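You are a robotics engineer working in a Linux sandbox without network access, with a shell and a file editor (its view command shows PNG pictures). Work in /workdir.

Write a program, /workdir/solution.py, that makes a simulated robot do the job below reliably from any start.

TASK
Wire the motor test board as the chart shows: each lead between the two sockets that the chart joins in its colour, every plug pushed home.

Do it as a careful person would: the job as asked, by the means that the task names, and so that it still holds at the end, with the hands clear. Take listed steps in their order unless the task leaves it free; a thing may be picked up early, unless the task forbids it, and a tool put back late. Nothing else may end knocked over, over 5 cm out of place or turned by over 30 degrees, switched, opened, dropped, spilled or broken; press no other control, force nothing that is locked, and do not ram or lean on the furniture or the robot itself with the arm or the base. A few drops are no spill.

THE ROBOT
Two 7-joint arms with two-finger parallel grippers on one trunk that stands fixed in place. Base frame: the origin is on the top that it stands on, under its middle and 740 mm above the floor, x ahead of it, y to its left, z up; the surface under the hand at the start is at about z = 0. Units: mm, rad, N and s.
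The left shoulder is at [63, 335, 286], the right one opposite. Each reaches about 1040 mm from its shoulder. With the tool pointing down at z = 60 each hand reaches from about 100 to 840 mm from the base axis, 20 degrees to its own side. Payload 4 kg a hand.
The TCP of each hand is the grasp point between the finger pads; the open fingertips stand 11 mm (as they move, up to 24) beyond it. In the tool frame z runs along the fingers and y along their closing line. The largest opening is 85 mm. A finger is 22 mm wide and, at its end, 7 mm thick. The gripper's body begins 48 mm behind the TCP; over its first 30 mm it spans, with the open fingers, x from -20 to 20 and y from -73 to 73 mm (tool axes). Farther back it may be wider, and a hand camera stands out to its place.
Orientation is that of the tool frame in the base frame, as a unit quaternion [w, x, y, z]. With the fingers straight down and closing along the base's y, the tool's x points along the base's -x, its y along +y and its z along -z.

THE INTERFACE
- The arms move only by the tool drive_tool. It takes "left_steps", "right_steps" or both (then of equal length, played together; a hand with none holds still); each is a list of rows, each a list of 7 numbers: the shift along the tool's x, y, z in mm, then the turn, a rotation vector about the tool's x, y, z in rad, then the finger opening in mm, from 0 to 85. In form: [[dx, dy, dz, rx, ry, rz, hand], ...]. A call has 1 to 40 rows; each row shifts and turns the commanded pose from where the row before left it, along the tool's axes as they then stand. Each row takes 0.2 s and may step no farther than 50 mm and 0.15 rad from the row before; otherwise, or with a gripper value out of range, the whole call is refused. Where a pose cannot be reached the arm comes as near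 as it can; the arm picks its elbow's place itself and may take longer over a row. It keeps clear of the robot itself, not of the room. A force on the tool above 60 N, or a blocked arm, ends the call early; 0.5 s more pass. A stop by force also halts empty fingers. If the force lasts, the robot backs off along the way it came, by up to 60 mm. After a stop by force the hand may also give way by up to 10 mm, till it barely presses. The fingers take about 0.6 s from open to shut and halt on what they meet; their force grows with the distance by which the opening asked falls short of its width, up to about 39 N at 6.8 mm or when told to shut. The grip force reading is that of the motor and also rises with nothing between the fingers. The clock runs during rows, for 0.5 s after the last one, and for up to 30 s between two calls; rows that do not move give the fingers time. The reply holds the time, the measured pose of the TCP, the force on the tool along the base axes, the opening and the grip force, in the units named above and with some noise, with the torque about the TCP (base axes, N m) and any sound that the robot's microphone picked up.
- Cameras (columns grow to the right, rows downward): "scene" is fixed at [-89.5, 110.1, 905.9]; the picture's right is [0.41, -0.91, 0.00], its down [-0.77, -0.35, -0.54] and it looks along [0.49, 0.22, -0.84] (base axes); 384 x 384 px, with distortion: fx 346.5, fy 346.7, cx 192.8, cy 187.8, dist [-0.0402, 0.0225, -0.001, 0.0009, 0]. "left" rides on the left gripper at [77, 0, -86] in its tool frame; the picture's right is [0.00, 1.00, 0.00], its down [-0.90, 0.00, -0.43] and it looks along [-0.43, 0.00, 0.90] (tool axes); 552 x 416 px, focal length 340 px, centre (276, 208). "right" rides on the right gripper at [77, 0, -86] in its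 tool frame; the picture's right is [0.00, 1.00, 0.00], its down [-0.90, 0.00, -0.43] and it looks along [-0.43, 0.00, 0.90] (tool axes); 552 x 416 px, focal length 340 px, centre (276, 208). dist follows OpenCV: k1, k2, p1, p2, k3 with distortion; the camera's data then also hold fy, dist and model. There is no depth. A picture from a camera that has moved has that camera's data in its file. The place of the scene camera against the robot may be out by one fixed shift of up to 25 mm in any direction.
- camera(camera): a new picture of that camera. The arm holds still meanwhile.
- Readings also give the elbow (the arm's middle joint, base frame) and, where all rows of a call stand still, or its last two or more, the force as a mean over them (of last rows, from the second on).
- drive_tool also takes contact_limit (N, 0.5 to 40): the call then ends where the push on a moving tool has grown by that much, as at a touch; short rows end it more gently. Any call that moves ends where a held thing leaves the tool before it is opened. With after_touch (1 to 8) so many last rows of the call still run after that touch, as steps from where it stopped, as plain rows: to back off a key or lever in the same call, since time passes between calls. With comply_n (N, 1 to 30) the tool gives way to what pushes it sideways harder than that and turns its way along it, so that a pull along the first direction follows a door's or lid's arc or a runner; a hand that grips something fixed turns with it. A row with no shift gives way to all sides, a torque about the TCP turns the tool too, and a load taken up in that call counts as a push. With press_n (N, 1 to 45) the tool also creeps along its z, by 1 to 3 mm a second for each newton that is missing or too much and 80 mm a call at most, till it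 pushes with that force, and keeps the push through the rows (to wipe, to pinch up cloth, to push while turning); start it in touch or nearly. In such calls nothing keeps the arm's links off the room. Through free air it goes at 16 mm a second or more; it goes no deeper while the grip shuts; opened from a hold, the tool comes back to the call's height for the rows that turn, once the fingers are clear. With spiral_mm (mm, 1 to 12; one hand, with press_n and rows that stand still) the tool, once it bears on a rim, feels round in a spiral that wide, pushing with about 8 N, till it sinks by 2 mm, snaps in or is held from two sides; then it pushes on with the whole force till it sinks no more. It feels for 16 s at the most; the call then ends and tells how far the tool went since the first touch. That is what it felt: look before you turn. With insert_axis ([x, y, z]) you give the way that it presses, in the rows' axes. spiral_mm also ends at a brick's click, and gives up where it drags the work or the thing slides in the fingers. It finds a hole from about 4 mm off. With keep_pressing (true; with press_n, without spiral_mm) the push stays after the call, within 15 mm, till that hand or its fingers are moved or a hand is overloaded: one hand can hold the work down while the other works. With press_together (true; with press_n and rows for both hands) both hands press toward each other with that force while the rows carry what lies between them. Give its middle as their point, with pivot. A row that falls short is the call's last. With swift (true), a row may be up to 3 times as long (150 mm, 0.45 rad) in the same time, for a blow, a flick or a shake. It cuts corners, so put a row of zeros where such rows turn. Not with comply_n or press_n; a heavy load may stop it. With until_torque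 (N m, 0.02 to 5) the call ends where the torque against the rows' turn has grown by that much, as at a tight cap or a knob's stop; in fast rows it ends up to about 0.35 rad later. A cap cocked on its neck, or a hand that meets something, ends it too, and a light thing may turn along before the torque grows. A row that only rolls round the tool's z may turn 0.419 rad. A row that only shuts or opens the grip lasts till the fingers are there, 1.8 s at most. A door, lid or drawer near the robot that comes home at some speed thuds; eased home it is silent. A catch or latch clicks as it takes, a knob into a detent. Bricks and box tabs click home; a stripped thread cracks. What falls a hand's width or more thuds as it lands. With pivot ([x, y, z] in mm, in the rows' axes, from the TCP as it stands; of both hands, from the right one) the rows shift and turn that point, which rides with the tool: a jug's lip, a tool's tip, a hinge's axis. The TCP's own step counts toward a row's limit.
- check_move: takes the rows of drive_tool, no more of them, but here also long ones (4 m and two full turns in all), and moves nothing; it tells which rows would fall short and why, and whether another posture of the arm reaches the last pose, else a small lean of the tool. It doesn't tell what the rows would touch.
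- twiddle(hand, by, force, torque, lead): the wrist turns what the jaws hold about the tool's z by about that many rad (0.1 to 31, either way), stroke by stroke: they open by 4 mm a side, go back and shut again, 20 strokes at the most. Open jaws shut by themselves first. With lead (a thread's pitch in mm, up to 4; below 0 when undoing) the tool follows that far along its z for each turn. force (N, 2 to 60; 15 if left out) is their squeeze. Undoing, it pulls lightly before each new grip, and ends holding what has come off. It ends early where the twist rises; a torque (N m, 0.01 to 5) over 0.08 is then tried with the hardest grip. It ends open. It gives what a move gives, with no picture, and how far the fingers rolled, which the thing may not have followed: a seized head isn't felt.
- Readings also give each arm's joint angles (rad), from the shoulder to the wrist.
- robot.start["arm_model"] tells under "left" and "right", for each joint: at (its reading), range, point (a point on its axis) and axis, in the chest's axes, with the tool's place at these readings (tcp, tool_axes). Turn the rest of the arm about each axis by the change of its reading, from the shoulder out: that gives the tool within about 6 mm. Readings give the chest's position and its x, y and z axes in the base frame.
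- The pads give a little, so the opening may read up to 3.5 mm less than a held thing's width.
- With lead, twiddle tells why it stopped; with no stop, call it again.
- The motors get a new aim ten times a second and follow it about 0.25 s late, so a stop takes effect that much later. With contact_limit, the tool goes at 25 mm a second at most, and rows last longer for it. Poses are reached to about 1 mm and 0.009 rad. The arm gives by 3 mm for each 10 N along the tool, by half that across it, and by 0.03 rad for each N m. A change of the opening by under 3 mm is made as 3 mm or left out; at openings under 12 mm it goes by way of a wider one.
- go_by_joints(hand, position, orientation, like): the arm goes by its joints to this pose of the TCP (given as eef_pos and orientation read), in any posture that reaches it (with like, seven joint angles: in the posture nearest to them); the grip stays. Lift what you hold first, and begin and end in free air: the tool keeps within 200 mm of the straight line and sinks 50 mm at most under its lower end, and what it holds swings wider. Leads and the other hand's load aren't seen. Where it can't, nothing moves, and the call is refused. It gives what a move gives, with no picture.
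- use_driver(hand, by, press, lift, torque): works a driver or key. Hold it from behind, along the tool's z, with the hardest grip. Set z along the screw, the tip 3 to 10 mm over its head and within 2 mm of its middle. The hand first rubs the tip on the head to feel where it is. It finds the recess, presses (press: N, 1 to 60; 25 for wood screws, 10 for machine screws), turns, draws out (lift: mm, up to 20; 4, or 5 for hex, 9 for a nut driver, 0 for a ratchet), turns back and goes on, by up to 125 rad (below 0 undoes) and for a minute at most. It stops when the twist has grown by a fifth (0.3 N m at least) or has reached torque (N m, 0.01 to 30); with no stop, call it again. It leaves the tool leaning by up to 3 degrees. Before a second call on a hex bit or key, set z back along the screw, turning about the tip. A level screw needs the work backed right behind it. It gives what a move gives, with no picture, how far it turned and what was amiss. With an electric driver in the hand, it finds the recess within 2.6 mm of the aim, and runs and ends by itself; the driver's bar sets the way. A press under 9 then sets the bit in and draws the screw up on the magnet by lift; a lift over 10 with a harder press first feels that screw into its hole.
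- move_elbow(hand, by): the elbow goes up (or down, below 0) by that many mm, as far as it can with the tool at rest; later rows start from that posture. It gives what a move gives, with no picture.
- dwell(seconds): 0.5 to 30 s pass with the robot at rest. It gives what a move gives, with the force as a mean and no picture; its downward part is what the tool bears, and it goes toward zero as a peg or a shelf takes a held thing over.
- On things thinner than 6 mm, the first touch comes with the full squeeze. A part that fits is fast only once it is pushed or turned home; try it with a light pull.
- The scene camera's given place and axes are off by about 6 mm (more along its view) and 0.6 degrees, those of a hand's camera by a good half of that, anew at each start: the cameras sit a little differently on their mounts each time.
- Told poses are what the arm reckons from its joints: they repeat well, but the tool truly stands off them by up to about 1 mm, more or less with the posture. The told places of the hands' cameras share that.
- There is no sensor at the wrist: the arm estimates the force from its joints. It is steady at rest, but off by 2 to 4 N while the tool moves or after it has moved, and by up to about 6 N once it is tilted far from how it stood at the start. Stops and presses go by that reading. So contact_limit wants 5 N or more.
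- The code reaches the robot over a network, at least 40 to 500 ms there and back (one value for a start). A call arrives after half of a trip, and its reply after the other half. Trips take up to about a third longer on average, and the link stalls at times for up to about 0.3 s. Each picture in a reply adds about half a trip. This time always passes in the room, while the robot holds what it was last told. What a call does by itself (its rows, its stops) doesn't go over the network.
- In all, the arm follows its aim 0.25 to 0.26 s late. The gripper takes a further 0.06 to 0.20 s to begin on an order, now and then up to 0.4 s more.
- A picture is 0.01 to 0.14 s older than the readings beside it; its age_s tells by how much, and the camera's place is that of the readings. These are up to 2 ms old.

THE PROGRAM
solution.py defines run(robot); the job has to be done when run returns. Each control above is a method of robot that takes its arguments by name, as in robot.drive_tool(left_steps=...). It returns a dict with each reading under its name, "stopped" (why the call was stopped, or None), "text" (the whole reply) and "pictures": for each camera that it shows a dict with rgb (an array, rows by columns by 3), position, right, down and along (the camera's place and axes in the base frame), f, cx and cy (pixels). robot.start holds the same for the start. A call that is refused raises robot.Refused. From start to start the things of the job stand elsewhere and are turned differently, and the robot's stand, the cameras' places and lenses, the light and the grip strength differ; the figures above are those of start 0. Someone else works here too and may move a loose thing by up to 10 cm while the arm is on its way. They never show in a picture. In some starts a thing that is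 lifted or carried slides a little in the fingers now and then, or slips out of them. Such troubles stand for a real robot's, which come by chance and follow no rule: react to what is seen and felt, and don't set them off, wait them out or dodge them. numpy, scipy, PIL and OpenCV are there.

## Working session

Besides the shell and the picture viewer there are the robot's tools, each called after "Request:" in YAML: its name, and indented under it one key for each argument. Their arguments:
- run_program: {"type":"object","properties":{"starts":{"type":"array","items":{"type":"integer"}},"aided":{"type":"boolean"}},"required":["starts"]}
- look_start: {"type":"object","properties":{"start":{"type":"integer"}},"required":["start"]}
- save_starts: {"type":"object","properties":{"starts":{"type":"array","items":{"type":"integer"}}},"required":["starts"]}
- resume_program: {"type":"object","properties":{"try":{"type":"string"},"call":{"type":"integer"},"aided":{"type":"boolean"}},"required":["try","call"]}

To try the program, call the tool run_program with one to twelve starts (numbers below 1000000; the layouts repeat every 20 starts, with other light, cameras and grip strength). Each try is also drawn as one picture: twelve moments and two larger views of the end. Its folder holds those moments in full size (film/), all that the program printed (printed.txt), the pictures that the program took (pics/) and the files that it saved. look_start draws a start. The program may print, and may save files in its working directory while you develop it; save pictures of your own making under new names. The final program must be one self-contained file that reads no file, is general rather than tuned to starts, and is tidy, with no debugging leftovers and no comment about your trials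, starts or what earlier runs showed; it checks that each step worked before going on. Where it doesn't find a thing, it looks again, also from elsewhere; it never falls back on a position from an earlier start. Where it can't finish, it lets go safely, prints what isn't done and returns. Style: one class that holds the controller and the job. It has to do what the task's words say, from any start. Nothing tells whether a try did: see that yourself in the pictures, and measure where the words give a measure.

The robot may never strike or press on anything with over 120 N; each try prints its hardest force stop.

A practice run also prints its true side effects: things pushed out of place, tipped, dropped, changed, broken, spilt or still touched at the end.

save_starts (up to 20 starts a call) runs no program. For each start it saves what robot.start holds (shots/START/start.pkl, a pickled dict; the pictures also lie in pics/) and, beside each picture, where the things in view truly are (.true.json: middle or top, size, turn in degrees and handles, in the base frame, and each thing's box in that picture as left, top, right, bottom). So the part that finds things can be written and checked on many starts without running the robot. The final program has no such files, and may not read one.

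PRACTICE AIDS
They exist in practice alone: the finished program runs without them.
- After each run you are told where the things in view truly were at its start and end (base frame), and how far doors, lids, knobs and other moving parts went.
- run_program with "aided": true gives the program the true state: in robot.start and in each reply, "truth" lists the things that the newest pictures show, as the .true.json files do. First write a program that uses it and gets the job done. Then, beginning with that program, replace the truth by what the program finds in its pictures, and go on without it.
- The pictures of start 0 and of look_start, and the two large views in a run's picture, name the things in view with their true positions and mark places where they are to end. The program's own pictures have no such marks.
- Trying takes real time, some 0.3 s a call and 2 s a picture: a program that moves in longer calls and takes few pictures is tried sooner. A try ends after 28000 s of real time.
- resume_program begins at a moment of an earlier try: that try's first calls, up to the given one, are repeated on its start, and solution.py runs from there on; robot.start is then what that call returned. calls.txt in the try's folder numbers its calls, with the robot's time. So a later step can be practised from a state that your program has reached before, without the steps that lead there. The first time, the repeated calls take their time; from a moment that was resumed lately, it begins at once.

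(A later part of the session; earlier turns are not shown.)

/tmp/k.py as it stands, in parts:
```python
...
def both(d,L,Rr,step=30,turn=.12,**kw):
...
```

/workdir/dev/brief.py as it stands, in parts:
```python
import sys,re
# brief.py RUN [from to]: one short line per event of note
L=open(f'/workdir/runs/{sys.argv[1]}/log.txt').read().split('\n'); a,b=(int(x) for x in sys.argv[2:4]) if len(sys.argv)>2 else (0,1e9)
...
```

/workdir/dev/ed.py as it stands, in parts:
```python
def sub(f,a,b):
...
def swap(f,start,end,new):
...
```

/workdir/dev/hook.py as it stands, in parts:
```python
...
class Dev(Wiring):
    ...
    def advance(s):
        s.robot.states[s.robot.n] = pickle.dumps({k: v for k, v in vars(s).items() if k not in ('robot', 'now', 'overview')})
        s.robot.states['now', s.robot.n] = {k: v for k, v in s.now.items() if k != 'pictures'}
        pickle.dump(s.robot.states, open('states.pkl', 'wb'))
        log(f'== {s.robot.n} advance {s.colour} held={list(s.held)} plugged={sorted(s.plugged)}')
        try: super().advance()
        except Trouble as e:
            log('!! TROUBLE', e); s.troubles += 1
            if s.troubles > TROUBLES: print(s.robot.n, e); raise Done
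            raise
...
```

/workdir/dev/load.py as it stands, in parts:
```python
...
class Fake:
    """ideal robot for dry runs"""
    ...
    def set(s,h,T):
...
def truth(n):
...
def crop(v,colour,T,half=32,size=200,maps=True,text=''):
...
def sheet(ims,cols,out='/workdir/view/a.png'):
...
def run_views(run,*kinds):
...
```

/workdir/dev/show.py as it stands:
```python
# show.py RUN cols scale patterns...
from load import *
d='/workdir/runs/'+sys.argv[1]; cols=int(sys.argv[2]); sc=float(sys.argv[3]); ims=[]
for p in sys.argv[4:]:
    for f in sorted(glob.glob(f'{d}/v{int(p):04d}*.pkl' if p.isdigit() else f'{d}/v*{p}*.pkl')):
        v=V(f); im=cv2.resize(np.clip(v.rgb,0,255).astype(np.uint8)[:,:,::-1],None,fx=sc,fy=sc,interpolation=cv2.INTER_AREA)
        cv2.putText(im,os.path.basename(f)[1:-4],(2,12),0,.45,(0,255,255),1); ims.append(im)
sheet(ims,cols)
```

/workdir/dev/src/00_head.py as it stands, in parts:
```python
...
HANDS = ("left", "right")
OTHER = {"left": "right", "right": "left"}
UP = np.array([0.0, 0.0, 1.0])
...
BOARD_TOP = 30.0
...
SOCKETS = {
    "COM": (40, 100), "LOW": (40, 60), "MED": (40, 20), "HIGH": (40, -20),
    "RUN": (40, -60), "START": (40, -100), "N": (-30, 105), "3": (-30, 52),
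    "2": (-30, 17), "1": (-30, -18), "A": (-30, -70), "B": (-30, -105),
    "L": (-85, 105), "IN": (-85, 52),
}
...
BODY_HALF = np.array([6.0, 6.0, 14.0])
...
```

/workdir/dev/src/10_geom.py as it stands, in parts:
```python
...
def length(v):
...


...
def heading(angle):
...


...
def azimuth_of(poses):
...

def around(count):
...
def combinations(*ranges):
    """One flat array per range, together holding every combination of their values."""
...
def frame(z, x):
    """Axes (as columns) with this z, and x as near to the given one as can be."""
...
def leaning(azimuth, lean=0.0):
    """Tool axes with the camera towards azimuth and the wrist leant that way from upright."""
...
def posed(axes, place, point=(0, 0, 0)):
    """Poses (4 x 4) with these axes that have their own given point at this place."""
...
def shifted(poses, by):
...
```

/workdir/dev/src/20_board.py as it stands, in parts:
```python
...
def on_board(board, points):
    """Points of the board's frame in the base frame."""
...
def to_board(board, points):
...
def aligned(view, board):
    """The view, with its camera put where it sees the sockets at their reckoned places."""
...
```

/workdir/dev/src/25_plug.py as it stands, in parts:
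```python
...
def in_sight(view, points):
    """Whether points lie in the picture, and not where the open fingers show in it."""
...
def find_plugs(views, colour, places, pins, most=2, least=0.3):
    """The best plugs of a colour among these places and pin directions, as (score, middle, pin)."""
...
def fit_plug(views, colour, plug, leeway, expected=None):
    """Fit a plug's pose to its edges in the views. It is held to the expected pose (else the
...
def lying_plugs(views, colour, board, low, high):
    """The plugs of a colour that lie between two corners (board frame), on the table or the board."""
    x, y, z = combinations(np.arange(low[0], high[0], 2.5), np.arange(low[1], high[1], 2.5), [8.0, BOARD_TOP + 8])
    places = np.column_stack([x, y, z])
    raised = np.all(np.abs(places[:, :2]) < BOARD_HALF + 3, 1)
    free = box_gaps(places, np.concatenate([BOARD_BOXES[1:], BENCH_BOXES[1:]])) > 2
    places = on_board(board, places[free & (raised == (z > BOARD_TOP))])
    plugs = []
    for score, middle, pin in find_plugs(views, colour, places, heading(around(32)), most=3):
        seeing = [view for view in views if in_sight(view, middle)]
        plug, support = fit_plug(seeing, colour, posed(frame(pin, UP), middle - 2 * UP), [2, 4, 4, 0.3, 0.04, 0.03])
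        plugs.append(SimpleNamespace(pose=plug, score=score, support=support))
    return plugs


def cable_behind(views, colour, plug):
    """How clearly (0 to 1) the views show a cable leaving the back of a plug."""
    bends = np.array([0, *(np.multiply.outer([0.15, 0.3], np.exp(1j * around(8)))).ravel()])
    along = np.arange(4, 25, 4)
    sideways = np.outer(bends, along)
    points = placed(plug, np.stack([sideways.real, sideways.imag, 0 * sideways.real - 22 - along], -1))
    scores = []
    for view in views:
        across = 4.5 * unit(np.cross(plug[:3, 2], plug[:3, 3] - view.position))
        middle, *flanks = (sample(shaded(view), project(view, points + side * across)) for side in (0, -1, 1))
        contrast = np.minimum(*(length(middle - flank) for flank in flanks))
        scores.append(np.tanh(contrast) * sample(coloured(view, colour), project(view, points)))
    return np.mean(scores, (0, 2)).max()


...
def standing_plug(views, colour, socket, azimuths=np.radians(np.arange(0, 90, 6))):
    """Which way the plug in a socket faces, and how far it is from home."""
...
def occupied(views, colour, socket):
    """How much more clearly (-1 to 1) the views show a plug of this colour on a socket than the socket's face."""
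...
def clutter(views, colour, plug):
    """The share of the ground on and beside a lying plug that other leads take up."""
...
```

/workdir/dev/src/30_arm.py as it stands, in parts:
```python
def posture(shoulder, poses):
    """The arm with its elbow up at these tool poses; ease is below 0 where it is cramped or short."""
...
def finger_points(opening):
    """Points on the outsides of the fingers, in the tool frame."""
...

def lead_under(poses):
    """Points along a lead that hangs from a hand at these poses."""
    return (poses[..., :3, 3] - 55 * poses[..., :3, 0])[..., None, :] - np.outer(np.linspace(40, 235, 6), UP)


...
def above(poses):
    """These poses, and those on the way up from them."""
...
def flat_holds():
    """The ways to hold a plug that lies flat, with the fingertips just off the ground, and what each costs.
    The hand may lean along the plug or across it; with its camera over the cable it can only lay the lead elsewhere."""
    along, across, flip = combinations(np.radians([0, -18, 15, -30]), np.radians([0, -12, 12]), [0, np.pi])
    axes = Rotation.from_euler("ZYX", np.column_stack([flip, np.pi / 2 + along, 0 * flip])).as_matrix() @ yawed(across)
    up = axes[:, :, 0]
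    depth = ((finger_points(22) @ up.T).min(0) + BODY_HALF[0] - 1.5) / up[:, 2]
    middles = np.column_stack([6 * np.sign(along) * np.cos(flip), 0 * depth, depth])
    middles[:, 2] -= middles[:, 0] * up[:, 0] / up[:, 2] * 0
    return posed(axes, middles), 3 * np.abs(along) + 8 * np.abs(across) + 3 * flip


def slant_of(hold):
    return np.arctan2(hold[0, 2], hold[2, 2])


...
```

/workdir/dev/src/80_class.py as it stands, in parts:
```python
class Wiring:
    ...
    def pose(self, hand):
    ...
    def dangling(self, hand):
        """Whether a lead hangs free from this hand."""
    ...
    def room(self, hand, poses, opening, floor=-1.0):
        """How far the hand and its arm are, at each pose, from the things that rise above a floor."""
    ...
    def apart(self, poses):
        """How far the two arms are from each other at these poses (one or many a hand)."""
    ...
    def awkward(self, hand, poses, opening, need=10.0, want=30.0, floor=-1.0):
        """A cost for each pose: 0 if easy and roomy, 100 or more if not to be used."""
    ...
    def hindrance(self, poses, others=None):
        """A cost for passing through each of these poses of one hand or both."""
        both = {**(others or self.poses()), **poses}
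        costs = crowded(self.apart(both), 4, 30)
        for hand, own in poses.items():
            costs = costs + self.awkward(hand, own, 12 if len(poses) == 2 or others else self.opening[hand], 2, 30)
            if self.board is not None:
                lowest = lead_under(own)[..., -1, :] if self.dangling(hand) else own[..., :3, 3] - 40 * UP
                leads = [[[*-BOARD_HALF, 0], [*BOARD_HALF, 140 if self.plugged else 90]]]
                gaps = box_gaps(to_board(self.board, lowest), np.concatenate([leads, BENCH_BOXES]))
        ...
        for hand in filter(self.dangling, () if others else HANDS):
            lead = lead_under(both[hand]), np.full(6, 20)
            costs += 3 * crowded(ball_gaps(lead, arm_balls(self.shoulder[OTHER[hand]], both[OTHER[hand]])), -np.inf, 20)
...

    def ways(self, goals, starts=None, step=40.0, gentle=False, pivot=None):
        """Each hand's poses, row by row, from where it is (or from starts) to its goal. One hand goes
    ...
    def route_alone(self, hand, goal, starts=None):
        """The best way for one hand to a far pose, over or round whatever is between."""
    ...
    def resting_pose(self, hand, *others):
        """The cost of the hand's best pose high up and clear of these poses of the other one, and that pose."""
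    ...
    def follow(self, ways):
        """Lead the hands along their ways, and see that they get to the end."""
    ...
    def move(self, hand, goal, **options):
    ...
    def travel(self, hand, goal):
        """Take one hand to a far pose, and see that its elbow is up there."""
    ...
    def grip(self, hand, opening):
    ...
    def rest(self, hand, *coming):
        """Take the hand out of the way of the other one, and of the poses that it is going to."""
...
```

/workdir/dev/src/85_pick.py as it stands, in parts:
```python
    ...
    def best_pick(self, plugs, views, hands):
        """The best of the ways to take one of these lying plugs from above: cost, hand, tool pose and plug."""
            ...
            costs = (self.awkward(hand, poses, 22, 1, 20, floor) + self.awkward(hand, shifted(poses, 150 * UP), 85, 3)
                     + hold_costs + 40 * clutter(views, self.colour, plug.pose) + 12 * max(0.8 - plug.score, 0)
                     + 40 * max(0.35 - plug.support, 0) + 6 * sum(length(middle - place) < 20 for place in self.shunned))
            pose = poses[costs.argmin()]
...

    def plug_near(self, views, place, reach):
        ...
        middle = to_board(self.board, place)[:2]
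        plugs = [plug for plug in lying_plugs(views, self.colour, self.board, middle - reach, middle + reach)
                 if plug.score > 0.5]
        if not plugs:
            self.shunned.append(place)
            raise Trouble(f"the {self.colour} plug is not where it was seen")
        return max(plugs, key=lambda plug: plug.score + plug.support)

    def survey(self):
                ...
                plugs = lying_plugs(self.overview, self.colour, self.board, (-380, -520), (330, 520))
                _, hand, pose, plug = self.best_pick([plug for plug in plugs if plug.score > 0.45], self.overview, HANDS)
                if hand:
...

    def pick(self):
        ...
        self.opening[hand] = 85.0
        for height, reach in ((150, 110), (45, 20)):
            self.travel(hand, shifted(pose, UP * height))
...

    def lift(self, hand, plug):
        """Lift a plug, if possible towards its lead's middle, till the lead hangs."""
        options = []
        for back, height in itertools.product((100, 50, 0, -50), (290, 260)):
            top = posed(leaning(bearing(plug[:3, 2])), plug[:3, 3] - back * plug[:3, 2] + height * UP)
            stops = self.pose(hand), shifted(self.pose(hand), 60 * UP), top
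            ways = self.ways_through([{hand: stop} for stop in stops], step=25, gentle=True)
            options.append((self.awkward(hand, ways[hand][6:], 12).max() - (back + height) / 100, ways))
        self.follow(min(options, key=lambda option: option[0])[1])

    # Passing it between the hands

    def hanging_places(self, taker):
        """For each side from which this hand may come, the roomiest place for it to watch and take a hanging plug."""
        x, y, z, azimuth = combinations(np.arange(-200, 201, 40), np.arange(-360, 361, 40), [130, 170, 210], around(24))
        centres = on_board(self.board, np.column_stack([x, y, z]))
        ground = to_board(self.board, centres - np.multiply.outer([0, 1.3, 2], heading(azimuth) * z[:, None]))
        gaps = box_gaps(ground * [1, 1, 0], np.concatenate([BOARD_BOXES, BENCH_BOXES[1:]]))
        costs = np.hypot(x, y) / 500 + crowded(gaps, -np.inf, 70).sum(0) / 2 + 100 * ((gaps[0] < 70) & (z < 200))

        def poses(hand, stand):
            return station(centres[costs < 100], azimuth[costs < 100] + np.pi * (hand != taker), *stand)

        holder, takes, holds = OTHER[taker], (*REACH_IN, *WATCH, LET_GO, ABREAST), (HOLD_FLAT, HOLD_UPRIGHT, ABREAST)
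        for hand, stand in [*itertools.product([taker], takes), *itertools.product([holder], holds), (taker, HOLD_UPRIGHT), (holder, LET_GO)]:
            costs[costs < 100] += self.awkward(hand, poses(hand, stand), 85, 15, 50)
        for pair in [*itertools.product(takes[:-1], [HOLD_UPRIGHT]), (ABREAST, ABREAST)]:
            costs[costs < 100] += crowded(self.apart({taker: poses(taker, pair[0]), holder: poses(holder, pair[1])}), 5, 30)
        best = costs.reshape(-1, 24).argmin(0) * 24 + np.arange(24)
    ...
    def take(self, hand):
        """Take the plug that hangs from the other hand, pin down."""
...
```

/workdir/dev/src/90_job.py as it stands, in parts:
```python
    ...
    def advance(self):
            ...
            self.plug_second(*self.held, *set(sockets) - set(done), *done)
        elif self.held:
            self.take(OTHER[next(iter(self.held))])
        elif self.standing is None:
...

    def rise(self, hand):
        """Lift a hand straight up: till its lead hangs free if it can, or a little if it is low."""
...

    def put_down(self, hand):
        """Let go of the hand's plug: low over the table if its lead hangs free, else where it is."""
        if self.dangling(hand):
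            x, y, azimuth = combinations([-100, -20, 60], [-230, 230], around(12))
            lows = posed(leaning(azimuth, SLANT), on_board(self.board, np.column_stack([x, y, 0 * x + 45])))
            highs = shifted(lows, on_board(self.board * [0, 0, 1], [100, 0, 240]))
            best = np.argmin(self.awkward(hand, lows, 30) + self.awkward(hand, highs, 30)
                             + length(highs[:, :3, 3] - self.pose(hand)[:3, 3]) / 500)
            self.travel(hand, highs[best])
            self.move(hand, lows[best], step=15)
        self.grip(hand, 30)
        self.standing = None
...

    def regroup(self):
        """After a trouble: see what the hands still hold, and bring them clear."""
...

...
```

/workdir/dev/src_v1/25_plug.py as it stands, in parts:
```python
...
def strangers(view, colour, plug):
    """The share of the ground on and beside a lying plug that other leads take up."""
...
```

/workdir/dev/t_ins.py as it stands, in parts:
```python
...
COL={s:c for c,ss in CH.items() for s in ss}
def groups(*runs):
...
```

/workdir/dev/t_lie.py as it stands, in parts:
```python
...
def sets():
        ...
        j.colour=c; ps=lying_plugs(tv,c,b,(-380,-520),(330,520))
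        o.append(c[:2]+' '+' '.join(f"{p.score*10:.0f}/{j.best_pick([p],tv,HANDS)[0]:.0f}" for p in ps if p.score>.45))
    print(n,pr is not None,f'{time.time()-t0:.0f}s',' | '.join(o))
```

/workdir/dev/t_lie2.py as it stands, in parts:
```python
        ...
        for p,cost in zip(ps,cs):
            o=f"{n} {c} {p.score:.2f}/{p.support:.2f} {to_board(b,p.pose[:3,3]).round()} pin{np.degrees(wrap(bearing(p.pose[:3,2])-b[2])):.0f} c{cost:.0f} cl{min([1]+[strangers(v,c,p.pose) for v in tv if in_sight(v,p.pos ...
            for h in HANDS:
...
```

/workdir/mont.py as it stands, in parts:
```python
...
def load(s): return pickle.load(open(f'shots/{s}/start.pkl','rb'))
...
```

```bash
cd /workdir/dev; export OMP_NUM_THREADS=1; python - <<'E'
from ed import *
swap('src/30_arm.py','    up = axes[:, :, 0]','def slant_of(','''    up, forward = axes[:, :, 0], 6 * np.sign(along) * np.cos(flip)
    clearance = np.where(along + across, 2.2, 4.0)
    depth = ((finger_points(22) @ up.T).min(0) + BODY_HALF[0] - clearance - forward * up[:, 0]) / up[:, 2]
    return posed(axes, np.column_stack([forward, 0 * depth, depth])), 3 * np.abs(along) + 12 * np.abs(across) + 3 * flip


''')
sub('src/30_arm.py','''def lead_under(poses):
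    """Points along a lead that hangs from a hand at these poses."""
    return (poses[..., :3, 3] - 55 * poses[..., :3, 0])[..., None, :] - np.outer(np.linspace(40, 235, 6), UP)''','''def lead_under(poses, hold):
    """Points along a lead that hangs from a hand at these poses, with its plug held like this."""
    tops = poses[..., :3, 3] - 55 * np.sign(hold[0, 2]) * poses[..., :3, 0]
    return tops[..., None, :] - np.outer(np.linspace(40, 235, 6), UP)''')
sub('src/80_class.py','lead_under(own)[','lead_under(own, self.held[hand])[')
sub('src/80_class.py','lead_under(both[hand]),','lead_under(both[hand], self.held[hand]),')
swap('src/85_pick.py','    def lift(','    # Passing it','''    def lift(self, hand, plug):
        """Lift a plug, if possible towards its lead's middle, till the lead hangs."""
        self.move(hand, shifted(self.pose(hand), 60 * UP), step=25, gentle=True)
        back, height, turn = combinations([100, 50, 0, -50], [290, 260], [0, -0.5, 0.5])
        tops = posed(leaning(azimuth_of(self.pose(hand)) + turn), plug[:3, 3] - np.outer(back, plug[:3, 2]) + np.outer(height, UP))
        options = [self.ways({hand: top}, step=25, gentle=True) for top in tops]
        costs = [self.awkward(hand, ways[hand][3:], 12).max() for ways in options] - (back + height) / 100 + np.abs(turn)
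        if costs.min() < 90:
            self.follow(options[costs.argmin()])

    def lay_down(self, hand):
        """Lay the lead that hangs from the hand on the table, where its plug can be taken again with ease."""
        x, y, way = combinations(np.arange(-200, 201, 40), [-300, -250, -200, 200, 250, 300], [0, np.pi])
        plugs = posed(frame(heading(self.board[2] + way), UP), on_board(self.board, np.column_stack([x, y, 0 * x + 6])))
        holds, _ = flat_holds()
        lows = shifted(plugs, 24 * UP) @ np.linalg.inv(holds[int(self.held[hand][0, 2] < 0)])
        highs = shifted(lows, 230 * UP - 170 * plugs[:, :3, 2])
        retakes = plugs @ np.linalg.inv(holds[0])
        costs = (self.awkward(hand, lows, 30) + self.awkward(hand, highs, 30) + self.awkward(hand, shifted(lows, 100 * UP), 30)
                 + np.min([self.awkward(taker, retakes, 22, 1, 60, 0) + self.awkward(taker, shifted(retakes, 150 * UP), 85)
                           for taker in HANDS], 0) + length(highs[:, :3, 3] - self.pose(hand)[:3, 3]) / 400)
        if self.overview:
            costs += [20 * clutter(self.overview, self.colour, plug) for plug in plugs]
        self.rest(OTHER[hand], highs[costs.argmin()], lows[costs.argmin()])
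        self.travel(hand, highs[costs.argmin()])
        self.move(hand, lows[costs.argmin()], step=15)

''')
swap('src/90_job.py','    def put_down(','    def regroup(','''    def put_down(self, hand):
        """Let go of the hand's plug: low over the table if its lead hangs free, else where it is."""
        if self.dangling(hand):
            self.lay_down(hand)
        else:
            self.standing = None
        self.grip(hand, 30)
        self.overview = []
        self.rise(hand)

''')
sub('src/90_job.py','''        elif self.held:
            self.take(OTHER[next(iter(self.held))])''','''        elif self.held and slant_of(*self.held.values()) < 0:
            self.put_down(*self.held)
        elif self.held:
            self.take(OTHER[next(iter(self.held))])''')
sub('src/85_pick.py','''        for height, reach in ((150, 110), (45, 20)):''','''        for height, reach in ((150, 110), (45, 20)):''')
sub('t_lie2.py','strangers(v,c,p.pose)','clutter([v],c,p.pose)')
E
python t_lie.py; python t_hang.py 013_start0 013_start3 014_start1 014_start15 | tail -12
```

```text
4 True 9s re 9/7 9/6 | br 8/2 7/40 | ye 9/1 9/0 | gr 9/0 9/2 | bl 9/6 9/40 6/40 | pu 9/7 9/7 | wh 9/1 8/14 7/40
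0 True 7s re 9/1 9/1 | br 9/40 8/3 8/0 | ye 9/1 8/6 | gr 9/1 9/0 | bl 9/7 9/4 | pu 9/3 9/4 | wh 9/0 8/1 7/40
12 True 9s re 9/2 9/40 | br 9/1 8/0 | ye 9/2 9/40 | gr 9/1 9/0 | bl 9/4 9/6 | pu 9/3 9/4 | wh 9/4 8/1 7/6
15 True 9s re 9/3 9/1 | br 9/1 8/1 | ye 9/0 9/1 | gr 9/1 9/2 | bl 9/4 9/7 6/17 | pu 9/3 9/40 | wh 8/40 7/40 7/7
16 True 9s re 9/5 9/3 | br 8/3 8/1 5/40 | ye 9/2 9/0 | gr 9/0 9/2 | bl 10/4 9/5 5/40 | pu 9/3 9/7 | wh 9/2 8/40 7/40
19 True 9s re 9/2 9/1 | br 9/1 8/2 | ye 9/1 7/2 | gr 9/0 9/7 | bl 9/40 9/5 6/40 | pu 9/4 9/3 | wh 9/40 8/0 7/40
2 True 9s re 9/4 9/4 | br 8/1 8/2 | ye 9/1 9/1 | gr 9/1 9/1 | bl 9/6 9/4 6/40 | pu 9/5 9/4 | wh 8/1 8/4 7/40
25 True 8s re 9/6 9/3 | br 8/2 7/2 | ye 9/1 9/1 | gr 9/3 9/1 | bl 9/4 9/5 | pu 9/5 9/2 | wh 9/5 8/1 7/40
33 True 9s re 9/3 9/5 | br 8/0 8/3 | ye 9/0 8/0 | gr 9/0 9/4 | bl 9/4 9/5 | pu 9/7 9/5 | wh 8/0 8/2 8/40
7 True 8s re 9/3 9/5 | br 8/3 7/6 | ye 9/3 9/6 | gr 9/4 9/4 | bl 9/3 9/5 | pu 9/40 9/3 | wh 9/3 7/40 7/2
1 True 9s re 9/1 9/3 | br 7/2 7/2 | ye 9/0 9/0 | gr 9/1 9/2 | bl 9/3 9/4 6/15 | pu 9/7 9/5 | wh 9/6 8/2 7/40
3 True 9s re 9/3 9/3 | br 8/1 8/5 | ye 9/1 7/1 | gr 9/3 9/4 | bl 9/5 9/7 6/40 | pu 9/3 9/6 | wh 9/4 9/1 8/40
51red 1.03/0.41 e1.1 t3/1 | 70red 1.04/0.56 e2.3 t1/0 | 119yel 1.04/0.43 e0.7 t3/1 | 136yel 1.02/0.37 e2.9 t6/7 | 165yel 0.90/0.35 e0.9 t21/21 | 231pur 1.05/0.36 | 252pur 1.06/0.36 | 274pur 0.75/0.36 | 337whi 0.94/0.70 e1.1 t3/2 | 360whi 0.88/0.64 e0.7 t0/1 | 413gre 0.98/0.35 | 434gre 1.02/0.35 | 485blu 1.07/0.36 e0.7 t2/2 | 504blu 1.08/0.37 e1.0 t1/2 | 561bro 0.91/0.54 e1.3 t3/2 | 580bro 0.93/0.39 e0.7 t1/2 | 1.1s
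51red 1.04/0.45 e1.2 t2/2 | 70red 1.05/0.39 e3.3 t7/5 | 90red 1.07/0.45 e2.1 t5/4 | 168yel 1.02/0.40 e1.5 t3/2 | 186yel 1.06/0.36 e0.7 t2/2 | 202yel 1.05/0.42 e3.1 t3/2 | 220yel 0.79/0.35 e0.9 t28/29 | 273pur 1.06/0.36 | 296pur 1.02/0.37 | 367whi 0.80/0.78 e1.2 t3/2 | 386whi 0.83/0.65 e1.6 t8/7 | 2.0s
50red 1.03/0.40 e1.3 t3/2 | 67red 1.04/0.37 e0.6 t7/7 | 85red 1.01/0.39 e0.9 t30/30 | 141yel 1.06/0.45 e0.4 t1/0 | 158yel 1.01/0.35 e5.3 t1/1 | 215pur 1.08/0.37 | 232pur 1.03/0.45 | 288whi 0.73/0.68 e2.6 t25/1 | 309whi 0.85/0.65 e1.0 t1/2 | 1.7s
53red 1.06/0.59 e0.9 t1/1 | 72red 1.02/0.77 e1.1 t6/6 | 129yel 1.04/0.43 e1.0 t2/2 | 150yel 1.08/0.36 e0.5 t1/2 | 212pur 1.06/0.39 | 231pur 1.04/0.36 | 0.7s
```

```bash
cd /workdir/dev; export OMP_NUM_THREADS=1; sed -i 's/heading(around(32)), most=3/heading(around(32)), most=5/' src/25_plug.py; cat > t_lie4.py <<'E'
from load import *
exec(open('t_lie.py').read().split('for n,b,tv')[0])
R={}
for n,b,tv,pr in sets():
    T=truth(n)
    for c in ('white','blue','brown','yellow','red'):
        got=0
        for p in lying_plugs(tv,c,b,(-380,-520),(330,520)):
            m=p.pose[:3,3]; d=min([length(m-q) for cc,q,t in T if cc==c]+[99]); vs=[v for v in tv if in_sight(v,m)]
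            if not vs or p.score<.45: continue
            r=(p.score,p.support,cable_behind(vs,c,p.pose),clutter(vs,c,p.pose)); R.setdefault((c,d<12),[]).append(r); got+=d<12
            if d>=12 and c=='white' and p.score>.66: print(n,to_board(b,m).round(),np.array(r),end='; ')
        if got<2: print('MISSED',n,c,[to_board(b,q).round() for cc,q,t in T if cc==c])
print()
for k in sorted(R): print(k,len(R[k]),'min',np.min(R[k],0),'med',np.median(R[k],0),'max',np.max(R[k],0))
E
python t_lie4.py | sed 's/  */ /g'
```

```text
4 [-326. 431. 6.] [0.71 0.04 0.34 0. ]; 0 [111. -64. 36.] [0.69 0.2 0.37 0. ]; 0 [142. 55. 6.] [0.66 0.14 0.15 0.09]; 12 [-112. 116. 35.] [0.68 0.25 0.48 0. ]; 15 [72. 34. 37.] [0.68 0.2 0.21 0.2 ]; 15 [ 106. -131. 36.] [0.67 0.22 0.92 0. ]; MISSED 15 white [array([-132., -142., 6.]), array([ 96., -109., 36.])]
16 [-111. 116. 36.] [0.72 0.39 0.56 0. ]; 19 [110. -69. 36.] [0.73 0.16 0.54 0. ]; 19 [ 79. -41. 36.] [0.73 0.21 0.16 0.26]; 19 [-64. -94. 36.] [0.72 0.14 0.19 0. ]; 2 [70. 33. 36.] [0.72 0.17 0.25 0.2 ]; 2 [40. 37. 36.] [0.66 0.1 0.43 0. ]; 25 [-375. -325. 6.] [0.66 0.01 0.14 0. ]; 33 [-82. -45. 35.] [0.76 0.09 0.35 0. ]; 33 [-112. 117. 36.] [0.73 0.36 0.6 0. ]; 33 [-111. -105. 36.] [0.71 0.17 0.38 0. ]; 7 [-114. 117. 36.] [0.69 0.34 0.61 0. ]; 7 [-114. -33. 36.] [0.68 0.15 0.8 0. ]; 7 [104. 38. 35.] [0.68 0.2 0.49 0. ]; MISSED 7 blue [array([ 25., 174., 6.])]
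MISSED 7 yellow [array([ 84., 227., 6.])]
1 [-80. -41. 36.] [0.67 0.1 0.46 0. ]; 1 [-112. 117. 35.] [0.67 0.27 0.52 0. ]; 1 [-113. -88. 36.] [0.67 0.19 0.71 0. ]; 3 [-112. -80. 36.] [0.7 0.27 0.68 0. ]; 
('blue', False) 11 min [0.45 0.06 0.16 0.08] med [0.55 0.21 0.49 0.12] max [0.87 0.64 1. 0.3 ]
('blue', np.True_) 23 min [0.88 0.54 1. 0.06] med [0.93 0.62 1. 0.09] max [0.96 0.66 1. 0.37]
('brown', False) 2 min [0.47 0.2 0.07 0. ] med [0.66 0.23 0.1 0.12] max [0.86 0.27 0.13 0.25]
('brown', np.True_) 24 min [0.65 0.34 0.78 0. ] med [0.79 0.57 0.96 0. ] max [0.88 0.7 0.99 0.22]
('red', np.True_) 24 min [0.87 0.47 0.63 0.01] med [0.92 0.63 1. 0.04] max [0.93 0.76 1. 0.52]
('white', False) 31 min [0.62 0.01 0.14 0. ] med [0.68 0.19 0.47 0. ] max [0.76 0.39 0.92 0.41]
('white', np.True_) 23 min [0.73 0.38 0.2 0. ] med [0.84 0.49 1. 0. ] max [0.93 0.63 1. 0.14]
('yellow', False) 1 min [0.9 0.54 0.89 0. ] med [0.9 0.54 0.89 0. ] max [0.9 0.54 0.89 0. ]
('yellow', np.True_) 23 min [0.66 0.45 0.87 0. ] med [0.89 0.56 0.98 0. ] max [0.93 0.69 1. 0.16]
```

```bash
cd /workdir/dev; export OMP_NUM_THREADS=1; python - <<'E'
from ed import *
swap('src/25_plug.py','    plugs = []\n    for score, middle, pin in find_plugs(views, colour, places, heading','def cable_behind(','''    plugs = []
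    for score, middle, pin in find_plugs(views, colour, places, heading(around(32)), most=5, least=0.45):
        seeing = [view for view in views if in_sight(view, middle)]
        plug, support = fit_plug(seeing, colour, posed(frame(pin, UP), middle - 2 * UP), [2, 4, 4, 0.3, 0.04, 0.03])
        plugs.append(SimpleNamespace(pose=plug, merit=score + support + 0.4 * cable_behind(seeing, colour, plug)))
    return [plug for plug in plugs if plug.merit > 1.2]


''')
sub('src/85_pick.py','''+ 12 * max(0.8 - plug.score, 0)
                     + 40 * max(0.35 - plug.support, 0) + 6''','''+ 30 * max(1.6 - plug.merit, 0)
                     + 6''')
swap('src/85_pick.py','        plugs = [plug for plug in lying_plugs(views','        if not plugs:','''        plugs = lying_plugs(views, self.colour, self.board, middle - reach, middle + reach)
''')
sub('src/85_pick.py','max(plugs, key=lambda plug: plug.score + plug.support)','max(plugs, key=lambda plug: plug.merit - length(plug.pose[:3, 3] - place) / 400)')
sub('src/85_pick.py','self.best_pick([plug for plug in plugs if plug.score > 0.45], self.overview, HANDS)','self.best_pick(plugs, self.overview, HANDS)')
sub('t_lie.py','{p.score*10:.0f}','{p.merit*10:.0f}'); sub('t_lie.py',' if p.score>.45','')
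E
python - <<'E'
from load import *
for run in ('013_start0','014_start1','014_start15','014_start16'):
    o=run
    for v in run_views(run,'pick'):
        T=v.pose[v.hand]; m=to_board(v.board,T[:3,3])[:2]; r=110 if T[2,3]>120 else 20
        o+=f" {v.colour[:2]}"+','.join(f'{p.merit:.1f}' for p in lying_plugs([v],v.colour,v.board,m-r,m+r))
    print(o)
E
./build.sh dev 99 5; cd ..
```

```text
013_start0 re2.1 re2.0 ye2.0 ye2.0 pu2.0 pu1.9 wh1.9 wh1.7 gr2.0 gr2.0 bl2.1 bl2.0 br1.7 br1.7
014_start1 re2.0 re2.0 ye2.0 ye1.9 pu2.1 pu1.9 wh1.9,1.2 wh1.6
014_start15 re1.9 re2.0 ye1.6 ye2.0 pu2.1 pu2.0 pu pu1.5,1.2 pu1.5 pu1.7 pu1.6 pu1.5 pu1.2 pu1.8 pu1.8
014_start16 re2.0 re1.9 ye1.8 ye2.0 pu1.9 pu2.0
1880 ../solution.py
```

Request:
run_program:
  starts: [3,7,15,16]
  aided: true

```text
start 3: the program ran to its end; ended at 1264 s after 603 calls; force stops 0; side effects: none; picture: runs/015_start3/film.png
truly, at the start (base frame, mm): blue lead middle [364.0, 127.0, 3.0]; blue plug middle [245.0, 132.0, 6.0], turned 88.0 degrees; blue plug middle [483.0, 123.0, 6.0], turned 88.0 degrees; brown lead middle [328.0, 202.0, 3.0]; brown plug middle [209.0, 203.0, 6.0], turned 90.0 degrees; brown plug middle [447.0, 203.0, 6.0], turned 90.0 degrees; white lead middle [374.0, -197.0, 3.0]; white plug middle [265.0, -244.0, 6.0], turned 113.0 degrees; white plug middle [482.0, -148.0, 6.0], turned 117.0 degrees; yellow lead middle [400.0, 184.0, 3.0]; yellow plug middle [281.0, 173.0, 6.0], turned 96.0 degrees; yellow plug middle [518.0, 197.0, 6.0], turned 96.0 degrees; red lead middle [250.0, -228.0, 7.0]; red plug middle [133.0, -221.0, 6.0], turned 95.0 degrees; red plug middle [360.0, -270.0, 7.0], turned 59.0 degrees; green lead middle [406.0,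 260.0, 3.0]
truly, at the end (base frame, mm): blue lead middle [288.0, 27.0, 92.0]; blue plug middle [252.0, 55.0, 41.0], turned -162.0 degrees; blue plug middle [322.0, 50.0, 41.0], turned 139.0 degrees; brown lead middle [181.0, 26.0, 104.0]; brown plug middle [197.0, 2.0, 41.0], turned -114.0 degrees; brown plug middle [197.0, 55.0, 41.0], turned 100.0 degrees; white lead middle [277.0, -31.0, 100.0]; white plug middle [252.0, -68.0, 42.0], turned -131.0 degrees; white plug middle [322.0, 10.0, 41.0], turned 159.0 degrees; yellow lead middle [280.0, -12.0, 87.0]; yellow plug middle [322.0, -30.0, 41.0], turned 49.0 degrees; yellow plug middle [252.0, -33.0, 41.0], turned -1.0 degrees; red lead middle [291.0, -35.0, 84.0]; red plug middle [322.0, -70.0, 41.0], turned 150.0 degrees; red plug middle [252.0, 2.0, 42.0], turned 29.0 degrees; green lead middle [284.0, -136.0, 108.0]
Trouble: the plug in socket RUN cannot be reached
Trouble: the plug in socket RUN cannot be reached
Trouble: the plug in socket RUN cannot be reached
Trouble: the plug in socket RUN cannot be reached
Trouble: the plug in socket RUN cannot be reached
603 the plug in socket RUN cannot be reached
end t 1263.2 wall 1907 calls 603 plugged 13

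start 7: the program ran to its end; ended at 717 s after 315 calls; force stops 0; side effects: none; picture: runs/015_start7/film.png
truly, at the start (base frame, mm): blue lead middle [241.0, 151.0, 3.0]; blue plug middle [358.0, 174.0, 6.0], turned 100.0 degrees; brown lead middle [451.0, 239.0, 3.0]; brown plug middle [333.0, 254.0, 6.0], turned 83.0 degrees; brown plug middle [569.0, 224.0, 6.0], turned 83.0 degrees; white lead middle [458.0, -171.0, 3.0]; white plug middle [344.0, -138.0, 6.0], turned 82.0 degrees; white plug middle [569.0, -212.0, 6.0], turned 73.0 degrees; yellow lead middle [300.0, 243.0, 3.0]; yellow plug middle [418.0, 226.0, 6.0], turned 81.0 degrees; red lead middle [427.0, -163.0, 5.0]; red plug middle [321.0, -216.0, 6.0], turned 116.0 degrees; red plug middle [533.0, -109.0, 6.0], turned 116.0 degrees; green lead middle [439.0, 321.0, 3.0]; green plug middle [324.0, 350.0, 6.0], turned 76.0 degrees; green plug middle [555.0, 293.0, 6.0], turned 76.0 degrees
truly, at the end (base frame, mm): white lead middle [458.0, -171.0, 3.0]; white plug middle [569.0, -212.0, 6.0], turned 73.0 degrees
Trouble: no free way for the left hand
Trouble: no free way for the left hand
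Trouble: no free way for the left hand
Trouble: no free way for the left hand
Trouble: no free way for the left hand
315 no free way for the left hand
end t 716.9 wall 915 calls 315 plugged 6

start 15: the program ran to its end; ended at 800 s after 398 calls; force stops 0; side effects: white lead b is still touched; picture: runs/015_start15/film.png
truly, at the start (base frame, mm): blue lead middle [434.0, 284.0, 3.0]; blue plug middle [342.0, 359.0, 6.0], turned 51.0 degrees; blue plug middle [527.0, 210.0, 6.0], turned 51.0 degrees; brown lead middle [507.0, 352.0, 3.0]; brown plug middle [424.0, 437.0, 6.0], turned 45.0 degrees; brown plug middle [591.0, 268.0, 6.0], turned 45.0 degrees; white lead middle [230.0, 64.0, 17.0]; white plug middle [148.0, 146.0, 6.0], turned 37.0 degrees; white plug middle [332.0, 9.0, 36.0], turned 69.0 degrees; yellow lead middle [526.0, 268.0, 3.0]; yellow plug middle [434.0, 344.0, 6.0], turned 51.0 degrees; yellow plug middle [618.0, 194.0, 6.0], turned 51.0 degrees; red lead middle [254.0, -28.0, 3.0]; red plug middle [161.0, 47.0, 6.0], turned 51.0 degrees; red plug middle [348.0, -100.0, 6.0], turned 52.0 degrees; green lead middle [583.0, 347.0, 3.0]
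truly, at the end (base frame, mm): blue lead middle [434.0, 284.0, 3.0]; blue plug middle [342.0, 359.0, 6.0], turned 51.0 degrees; blue plug middle [527.0, 210.0, 6.0], turned 51.0 degrees; brown lead middle [507.0, 352.0, 3.0]; brown plug middle [424.0, 437.0, 6.0], turned 45.0 degrees; brown plug middle [591.0, 268.0, 6.0], turned 45.0 degrees; white lead middle [231.0, 64.0, 17.0]; white plug middle [148.0, 146.0, 6.0], turned 37.0 degrees; white plug middle [332.0, 9.0, 36.0], turned 69.0 degrees; yellow lead middle [351.0, 147.0, 100.0]; yellow plug middle [332.0, 187.0, 41.0], turned -171.0 degrees; yellow plug middle [383.0, 140.0, 42.0], turned 157.0 degrees; red lead middle [357.0, 149.0, 93.0]; red plug middle [355.0, 112.0, 41.0], turned 109.0 degrees; red plug middle [356.0, 212.0, 41.0], turned 161.0 degrees; green lead middle [583.0, 347.0, 3.0]
Trouble: the white plug is not where it was seen
Trouble: the white plug is not where it was seen
Trouble: the fingers missed the white plug
Trouble: the white plug is not where it was seen
Trouble: the white plug is not where it was seen
398 the fingers missed the white plug
end t 800.3 wall 1025 calls 398 plugged 6

start 16: the program ran to its end; ended at 1406 s after 687 calls; force stops 0; side effects: none; picture: runs/015_start16/film.png
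truly, at the start (base frame, mm): blue lead middle [231.0, 124.0, 3.0]; blue plug middle [112.0, 125.0, 6.0], turned 90.0 degrees; blue plug middle [350.0, 124.0, 6.0], turned 90.0 degrees; brown lead middle [367.0, 199.0, 3.0]; brown plug middle [248.0, 196.0, 6.0], turned 91.0 degrees; brown plug middle [486.0, 202.0, 6.0], turned 91.0 degrees; white lead middle [380.0, -197.0, 3.0]; white plug middle [261.0, -189.0, 6.0], turned 86.0 degrees; white plug middle [498.0, -205.0, 6.0], turned 86.0 degrees; yellow lead middle [253.0, 163.0, 3.0]; yellow plug middle [134.0, 165.0, 6.0], turned 89.0 degrees; yellow plug middle [372.0, 162.0, 6.0], turned 89.0 degrees; red lead middle [421.0, -265.0, 3.0]; red plug middle [303.0, -246.0, 6.0], turned 81.0 degrees; red plug middle [538.0, -282.0, 6.0], turned 81.0 degrees; green lead middle [234.0, 218.0, 3.0]
truly, at the end (base frame, mm): blue lead middle [270.0, 29.0, 84.0]; blue plug middle [252.0, 55.0, 41.0], turned -76.0 degrees; blue plug middle [322.0, 50.0, 41.0], turned 121.0 degrees; brown lead middle [176.0, 31.0, 101.0]; brown plug middle [197.0, 2.0, 41.0], turned -82.0 degrees; brown plug middle [197.0, 55.0, 41.0], turned 121.0 degrees; white lead middle [281.0, -30.0, 104.0]; white plug middle [252.0, -68.0, 41.0], turned -131.0 degrees; white plug middle [322.0, 10.0, 41.0], turned 159.0 degrees; yellow lead middle [282.0, -6.0, 87.0]; yellow plug middle [252.0, -33.0, 41.0], turned 170.0 degrees; yellow plug middle [322.0, -30.0, 41.0], turned -130.0 degrees; red lead middle [284.0, -16.0, 86.0]; red plug middle [322.0, -70.0, 41.0], turned 144.0 degrees; red plug middle [252.0, 2.0, 41.0], turned 30.0 degrees; green lead middle [283.0, -138.0, 107.0]
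Trouble: the fingers missed the plug in socket N
Trouble: the fingers missed the plug in socket N
end t 1406.1 wall 1970 calls 687 plugged 14
```

```bash
cd /workdir/dev; cat > sum.py <<'E'
import subprocess,sys,re
# sum.py RUN...: one line per lead
for run in sys.argv[1:]:
    t=subprocess.run(['python','brief.py',run],capture_output=True,text=True).stdout; print('##',run); last=None; o=''
    for l in t.split('\n'):
        m=re.match(r'== (\d+) (\w+) \[(.*?)\](.*)',l)
        if not m: continue
        if m[2]!=last: o+=f'\n{m[1]} {m[2]}'; last=m[2]
        r=m[4]; k=[]
        for w in re.findall(r'!! TROUBLE.*|SPIRAL|P\d\d|~\w+|p-?[\d.]+|\d+STOP|\d+SHORT|nohang|ok=False|[A-Z0-9]+:-?[\d.]+|[htc]\(\d+',r):
            if w[:2] in('h(','t(','c('):
                if w[0]!='h' and int(w[2:])>3: k.append(w+')')
            elif ':' in w and not w.startswith('!!'):
                if float(w.split(':')[1])>0.4: k.append(w)
            elif w not in('P26','~snap'): k.append(w.replace('!! TROUBLE',f'!{m[1]}')[:48].replace('SPIRAL','S'))
        if ':' in r and '!!' not in r: k.append(f"n{len(re.findall(r'[A-Z0-9]+:',r))}")
        o+=' '+(' '.join(k) or '.')
    print(o.strip())
E
python sum.py 015_start3 015_start7 015_start15 015_start16
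```

```text
## 015_start3
25 red . . . . p0.2 S p0.0 n2
118 yellow . . . . . . p0.0 192SHORT S p-0.5 n4
211 purple . . . . p0.0 p0.5 n6
286 white . . . . S p1.0 S p0.5 n8
362 green . . . . p-0.2 p0.0 n10
440 blue . . . c(5) p-0.2 p-0.2 N:2.5 n12 P44 p0.5 n12
529 brown . . . . S p-1.0 p-1.0 LOW:2.8 n13
603 purple !603 the plug in socket RUN cannot be reached !603 the plug in socket RUN cannot be reached !603 the plug in socket RUN cannot be reached !603 the plug in socket RUN cannot be reached !603 the plug in socket RUN cannot be reached !603 the plug in socket RUN cannot be reached
## 015_start7
26 red . . . . S p-0.2 p0.0 n2
111 yellow . . . . p0.0 p0.0 n4
188 purple . . . . S p0.0 p-0.2 n6
263 white !263 no free way for the left hand !265 no free way for the left hand !275 no free way for the left hand !285 no free way for the left hand !295 no free way for the left hand !305 no free way for the left hand
## 015_start15
25 red . . . . S p0.0 S p-0.5 n2
121 yellow 126SHORT . . c(10) S p0.0 S p1.2 n4
217 purple 219SHORT 220SHORT . . . p0.0 S p0.0 n6
305 white !305 the white plug is not where it was seen !320 the white plug is not where it was seen !332 the fingers missed the white plug !352 the white plug is not where it was seen !365 the white plug is not where it was seen !380 the fingers missed the white plug
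## 015_start16
26 red . . . . p3.8 P35 p-0.5 S p0.0 n2
119 yellow . . . . . . S p0.2 p-0.5 n4
214 purple . . . . S p0.2 S p3.2 P35 p0.0 n6
300 white . . . . p0.5 S p0.5 2:0.8 LOW:0.5 n8
377 green . . . . p0.5 S p0.2 n10
456 blue . . . . p0.0 p0.0 N:3.2 n12 P44 p-0.2 n12
549 brown . . . . S p-1.0 p-0.8 N:3.5 n14
625 blue ~pop p0.0 N:3.8 n14 P44 p0.0 N:3.5 n14 !663 the fingers missed the plug in socket N COM:1.0 N:3.5 n14 !674 the fingers missed the plug in socket N COM:0.5 N:0.8 LOW:0.5 n14
```

```bash
cd /workdir/dev; export OMP_NUM_THREADS=1; cat > t_ins4.py <<'E'
from t_ins import *
ims=[]
for a in sys.argv[1:]:
    run,k,s=a.split(':'); vs=[aligned(v,v.board) for v in list(groups(run))[int(k)][1]]
    p=on_board(vs[0].board,[*SOCKETS[s],BOARD_TOP]); az,h=standing_plug(vs,COL[s],p)
    for v in vs: ims.append(crop(v,COL[s],posed(frame(-UP,heading(az)),p+UP*(14+h)),half=32,size=170,text=f'{s} {h:.1f} {standing_plug([v],COL[s],p)[1]} {occupied([v],COL[s],p):.2f}'))
sheet(ims,9)
E
python t_ins4.py 015_start3:5:N 015_start3:7:LOW 015_start3:7:RUN 015_start16:5:N 015_start16:7:N 015_start16:3:2
```

```text
(no output)
```

View /workdir/view/a.png

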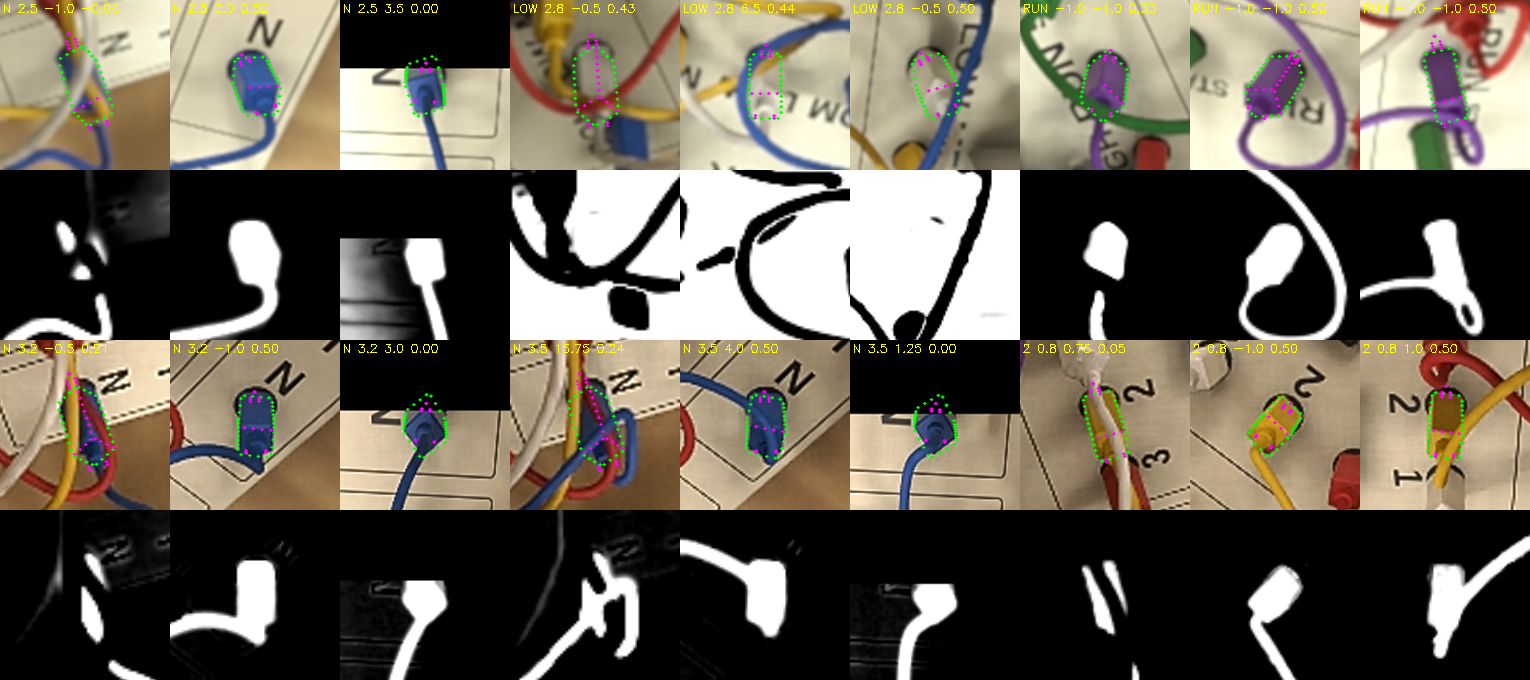

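```bash
cd /workdir/dev; export OMP_NUM_THREADS=1; cat >> load.py <<'E'
def restore(run,call,cls=None):
    S=pickle.load(open(f'/workdir/runs/{run}/states.pkl','rb')); r=Fake(int(run.split('start')[1])%20); j=(cls or Wiring)(r); r.job=j
    vars(j).update(pickle.loads(S[call])); j.now=r.now=S['now',call]; return j
E
python - <<'E'
from load import *
j=restore('015_start7',275); vs=[v for v in run_views('015_start7','survey') if v.call>275][:4]
ps=lying_plugs(vs,'white',j.board,(-380,-520),(330,520)); c,h,P,plug=j.best_pick(ps,vs,HANDS); print(c,h,P[:3,3],P[:3,0],P[:3,2],j.board)
rc,R=j.resting_pose(OTHER[h],j.pose(h),*above(P)); print('rest',rc,R[:3,3]); j.robot.set(OTHER[h],R); j.now=j.robot.now; G=shifted(P,150*UP)
a=posture(j.shoulder[h],np.array([j.pose(h),G])); print(j.hindrance({h:np.array([j.pose(h),G])}),a.joints,a.ease,j.apart({h:G,OTHER[h]:R}),j.room(h,G,85))
print(j.route_alone(h,G) is None)
E
grep -A1 "^== 275" -A14 /workdir/runs/015_start7/log.txt | grep -v pic | cut -c1-120 | tail -4; python show.py 015_start15 4 0.7 pick 2>&1 | tail -1; python - <<'E'
from load import *
vs=[v for v in run_views('015_start15','pick') if v.colour=='white'][:8]; ims=[]
for v in vs:
    im=cv2.resize(np.clip(v.rgb,0,255).astype(np.uint8)[:,:,::-1],None,fx=.7,fy=.7,interpolation=cv2.INTER_AREA); m=to_board(v.board,v.pose[v.hand][:3,3]); cv2.putText(im,f'{v.call} {m.round()}',(2,12),0,.45,(0,0,255),1); ims.append(im)
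sheet(ims,4)
E
```

```text
3.0089667981308903 left [ 561.53 -208.81   28.31] [ 0.83 -0.25  0.5 ] [ 0.48 -0.14 -0.87] [332.11  -0.12  -0.  ]
rest 0.0007465759047283186 [ 164.06 -721.85  355.7 ]
[0.59 0.58] [[ 0.95  0.86  0.    1.07  0.43  0.84 -0.9 ]
 [ 0.96  0.86  0.    1.08  0.44  0.82 -0.91]] [0.29 0.3 ] 298.6886711461852 12.655186675577928
False
282 t=623  travel<look l=5 | [253.4 288.9 315. ] F[-0.2  0.2  0.1] w85.1
!! TROUBLE no free way for the left hand
== 285 advance white held=[] plugged=['2', '3', 'B', 'HIGH', 'MED', 'RUN']
286 t=640  travel<look l=9 | [ 267.2 -200.3  315.5] F[0.  1.2 0.3] w85.1
```

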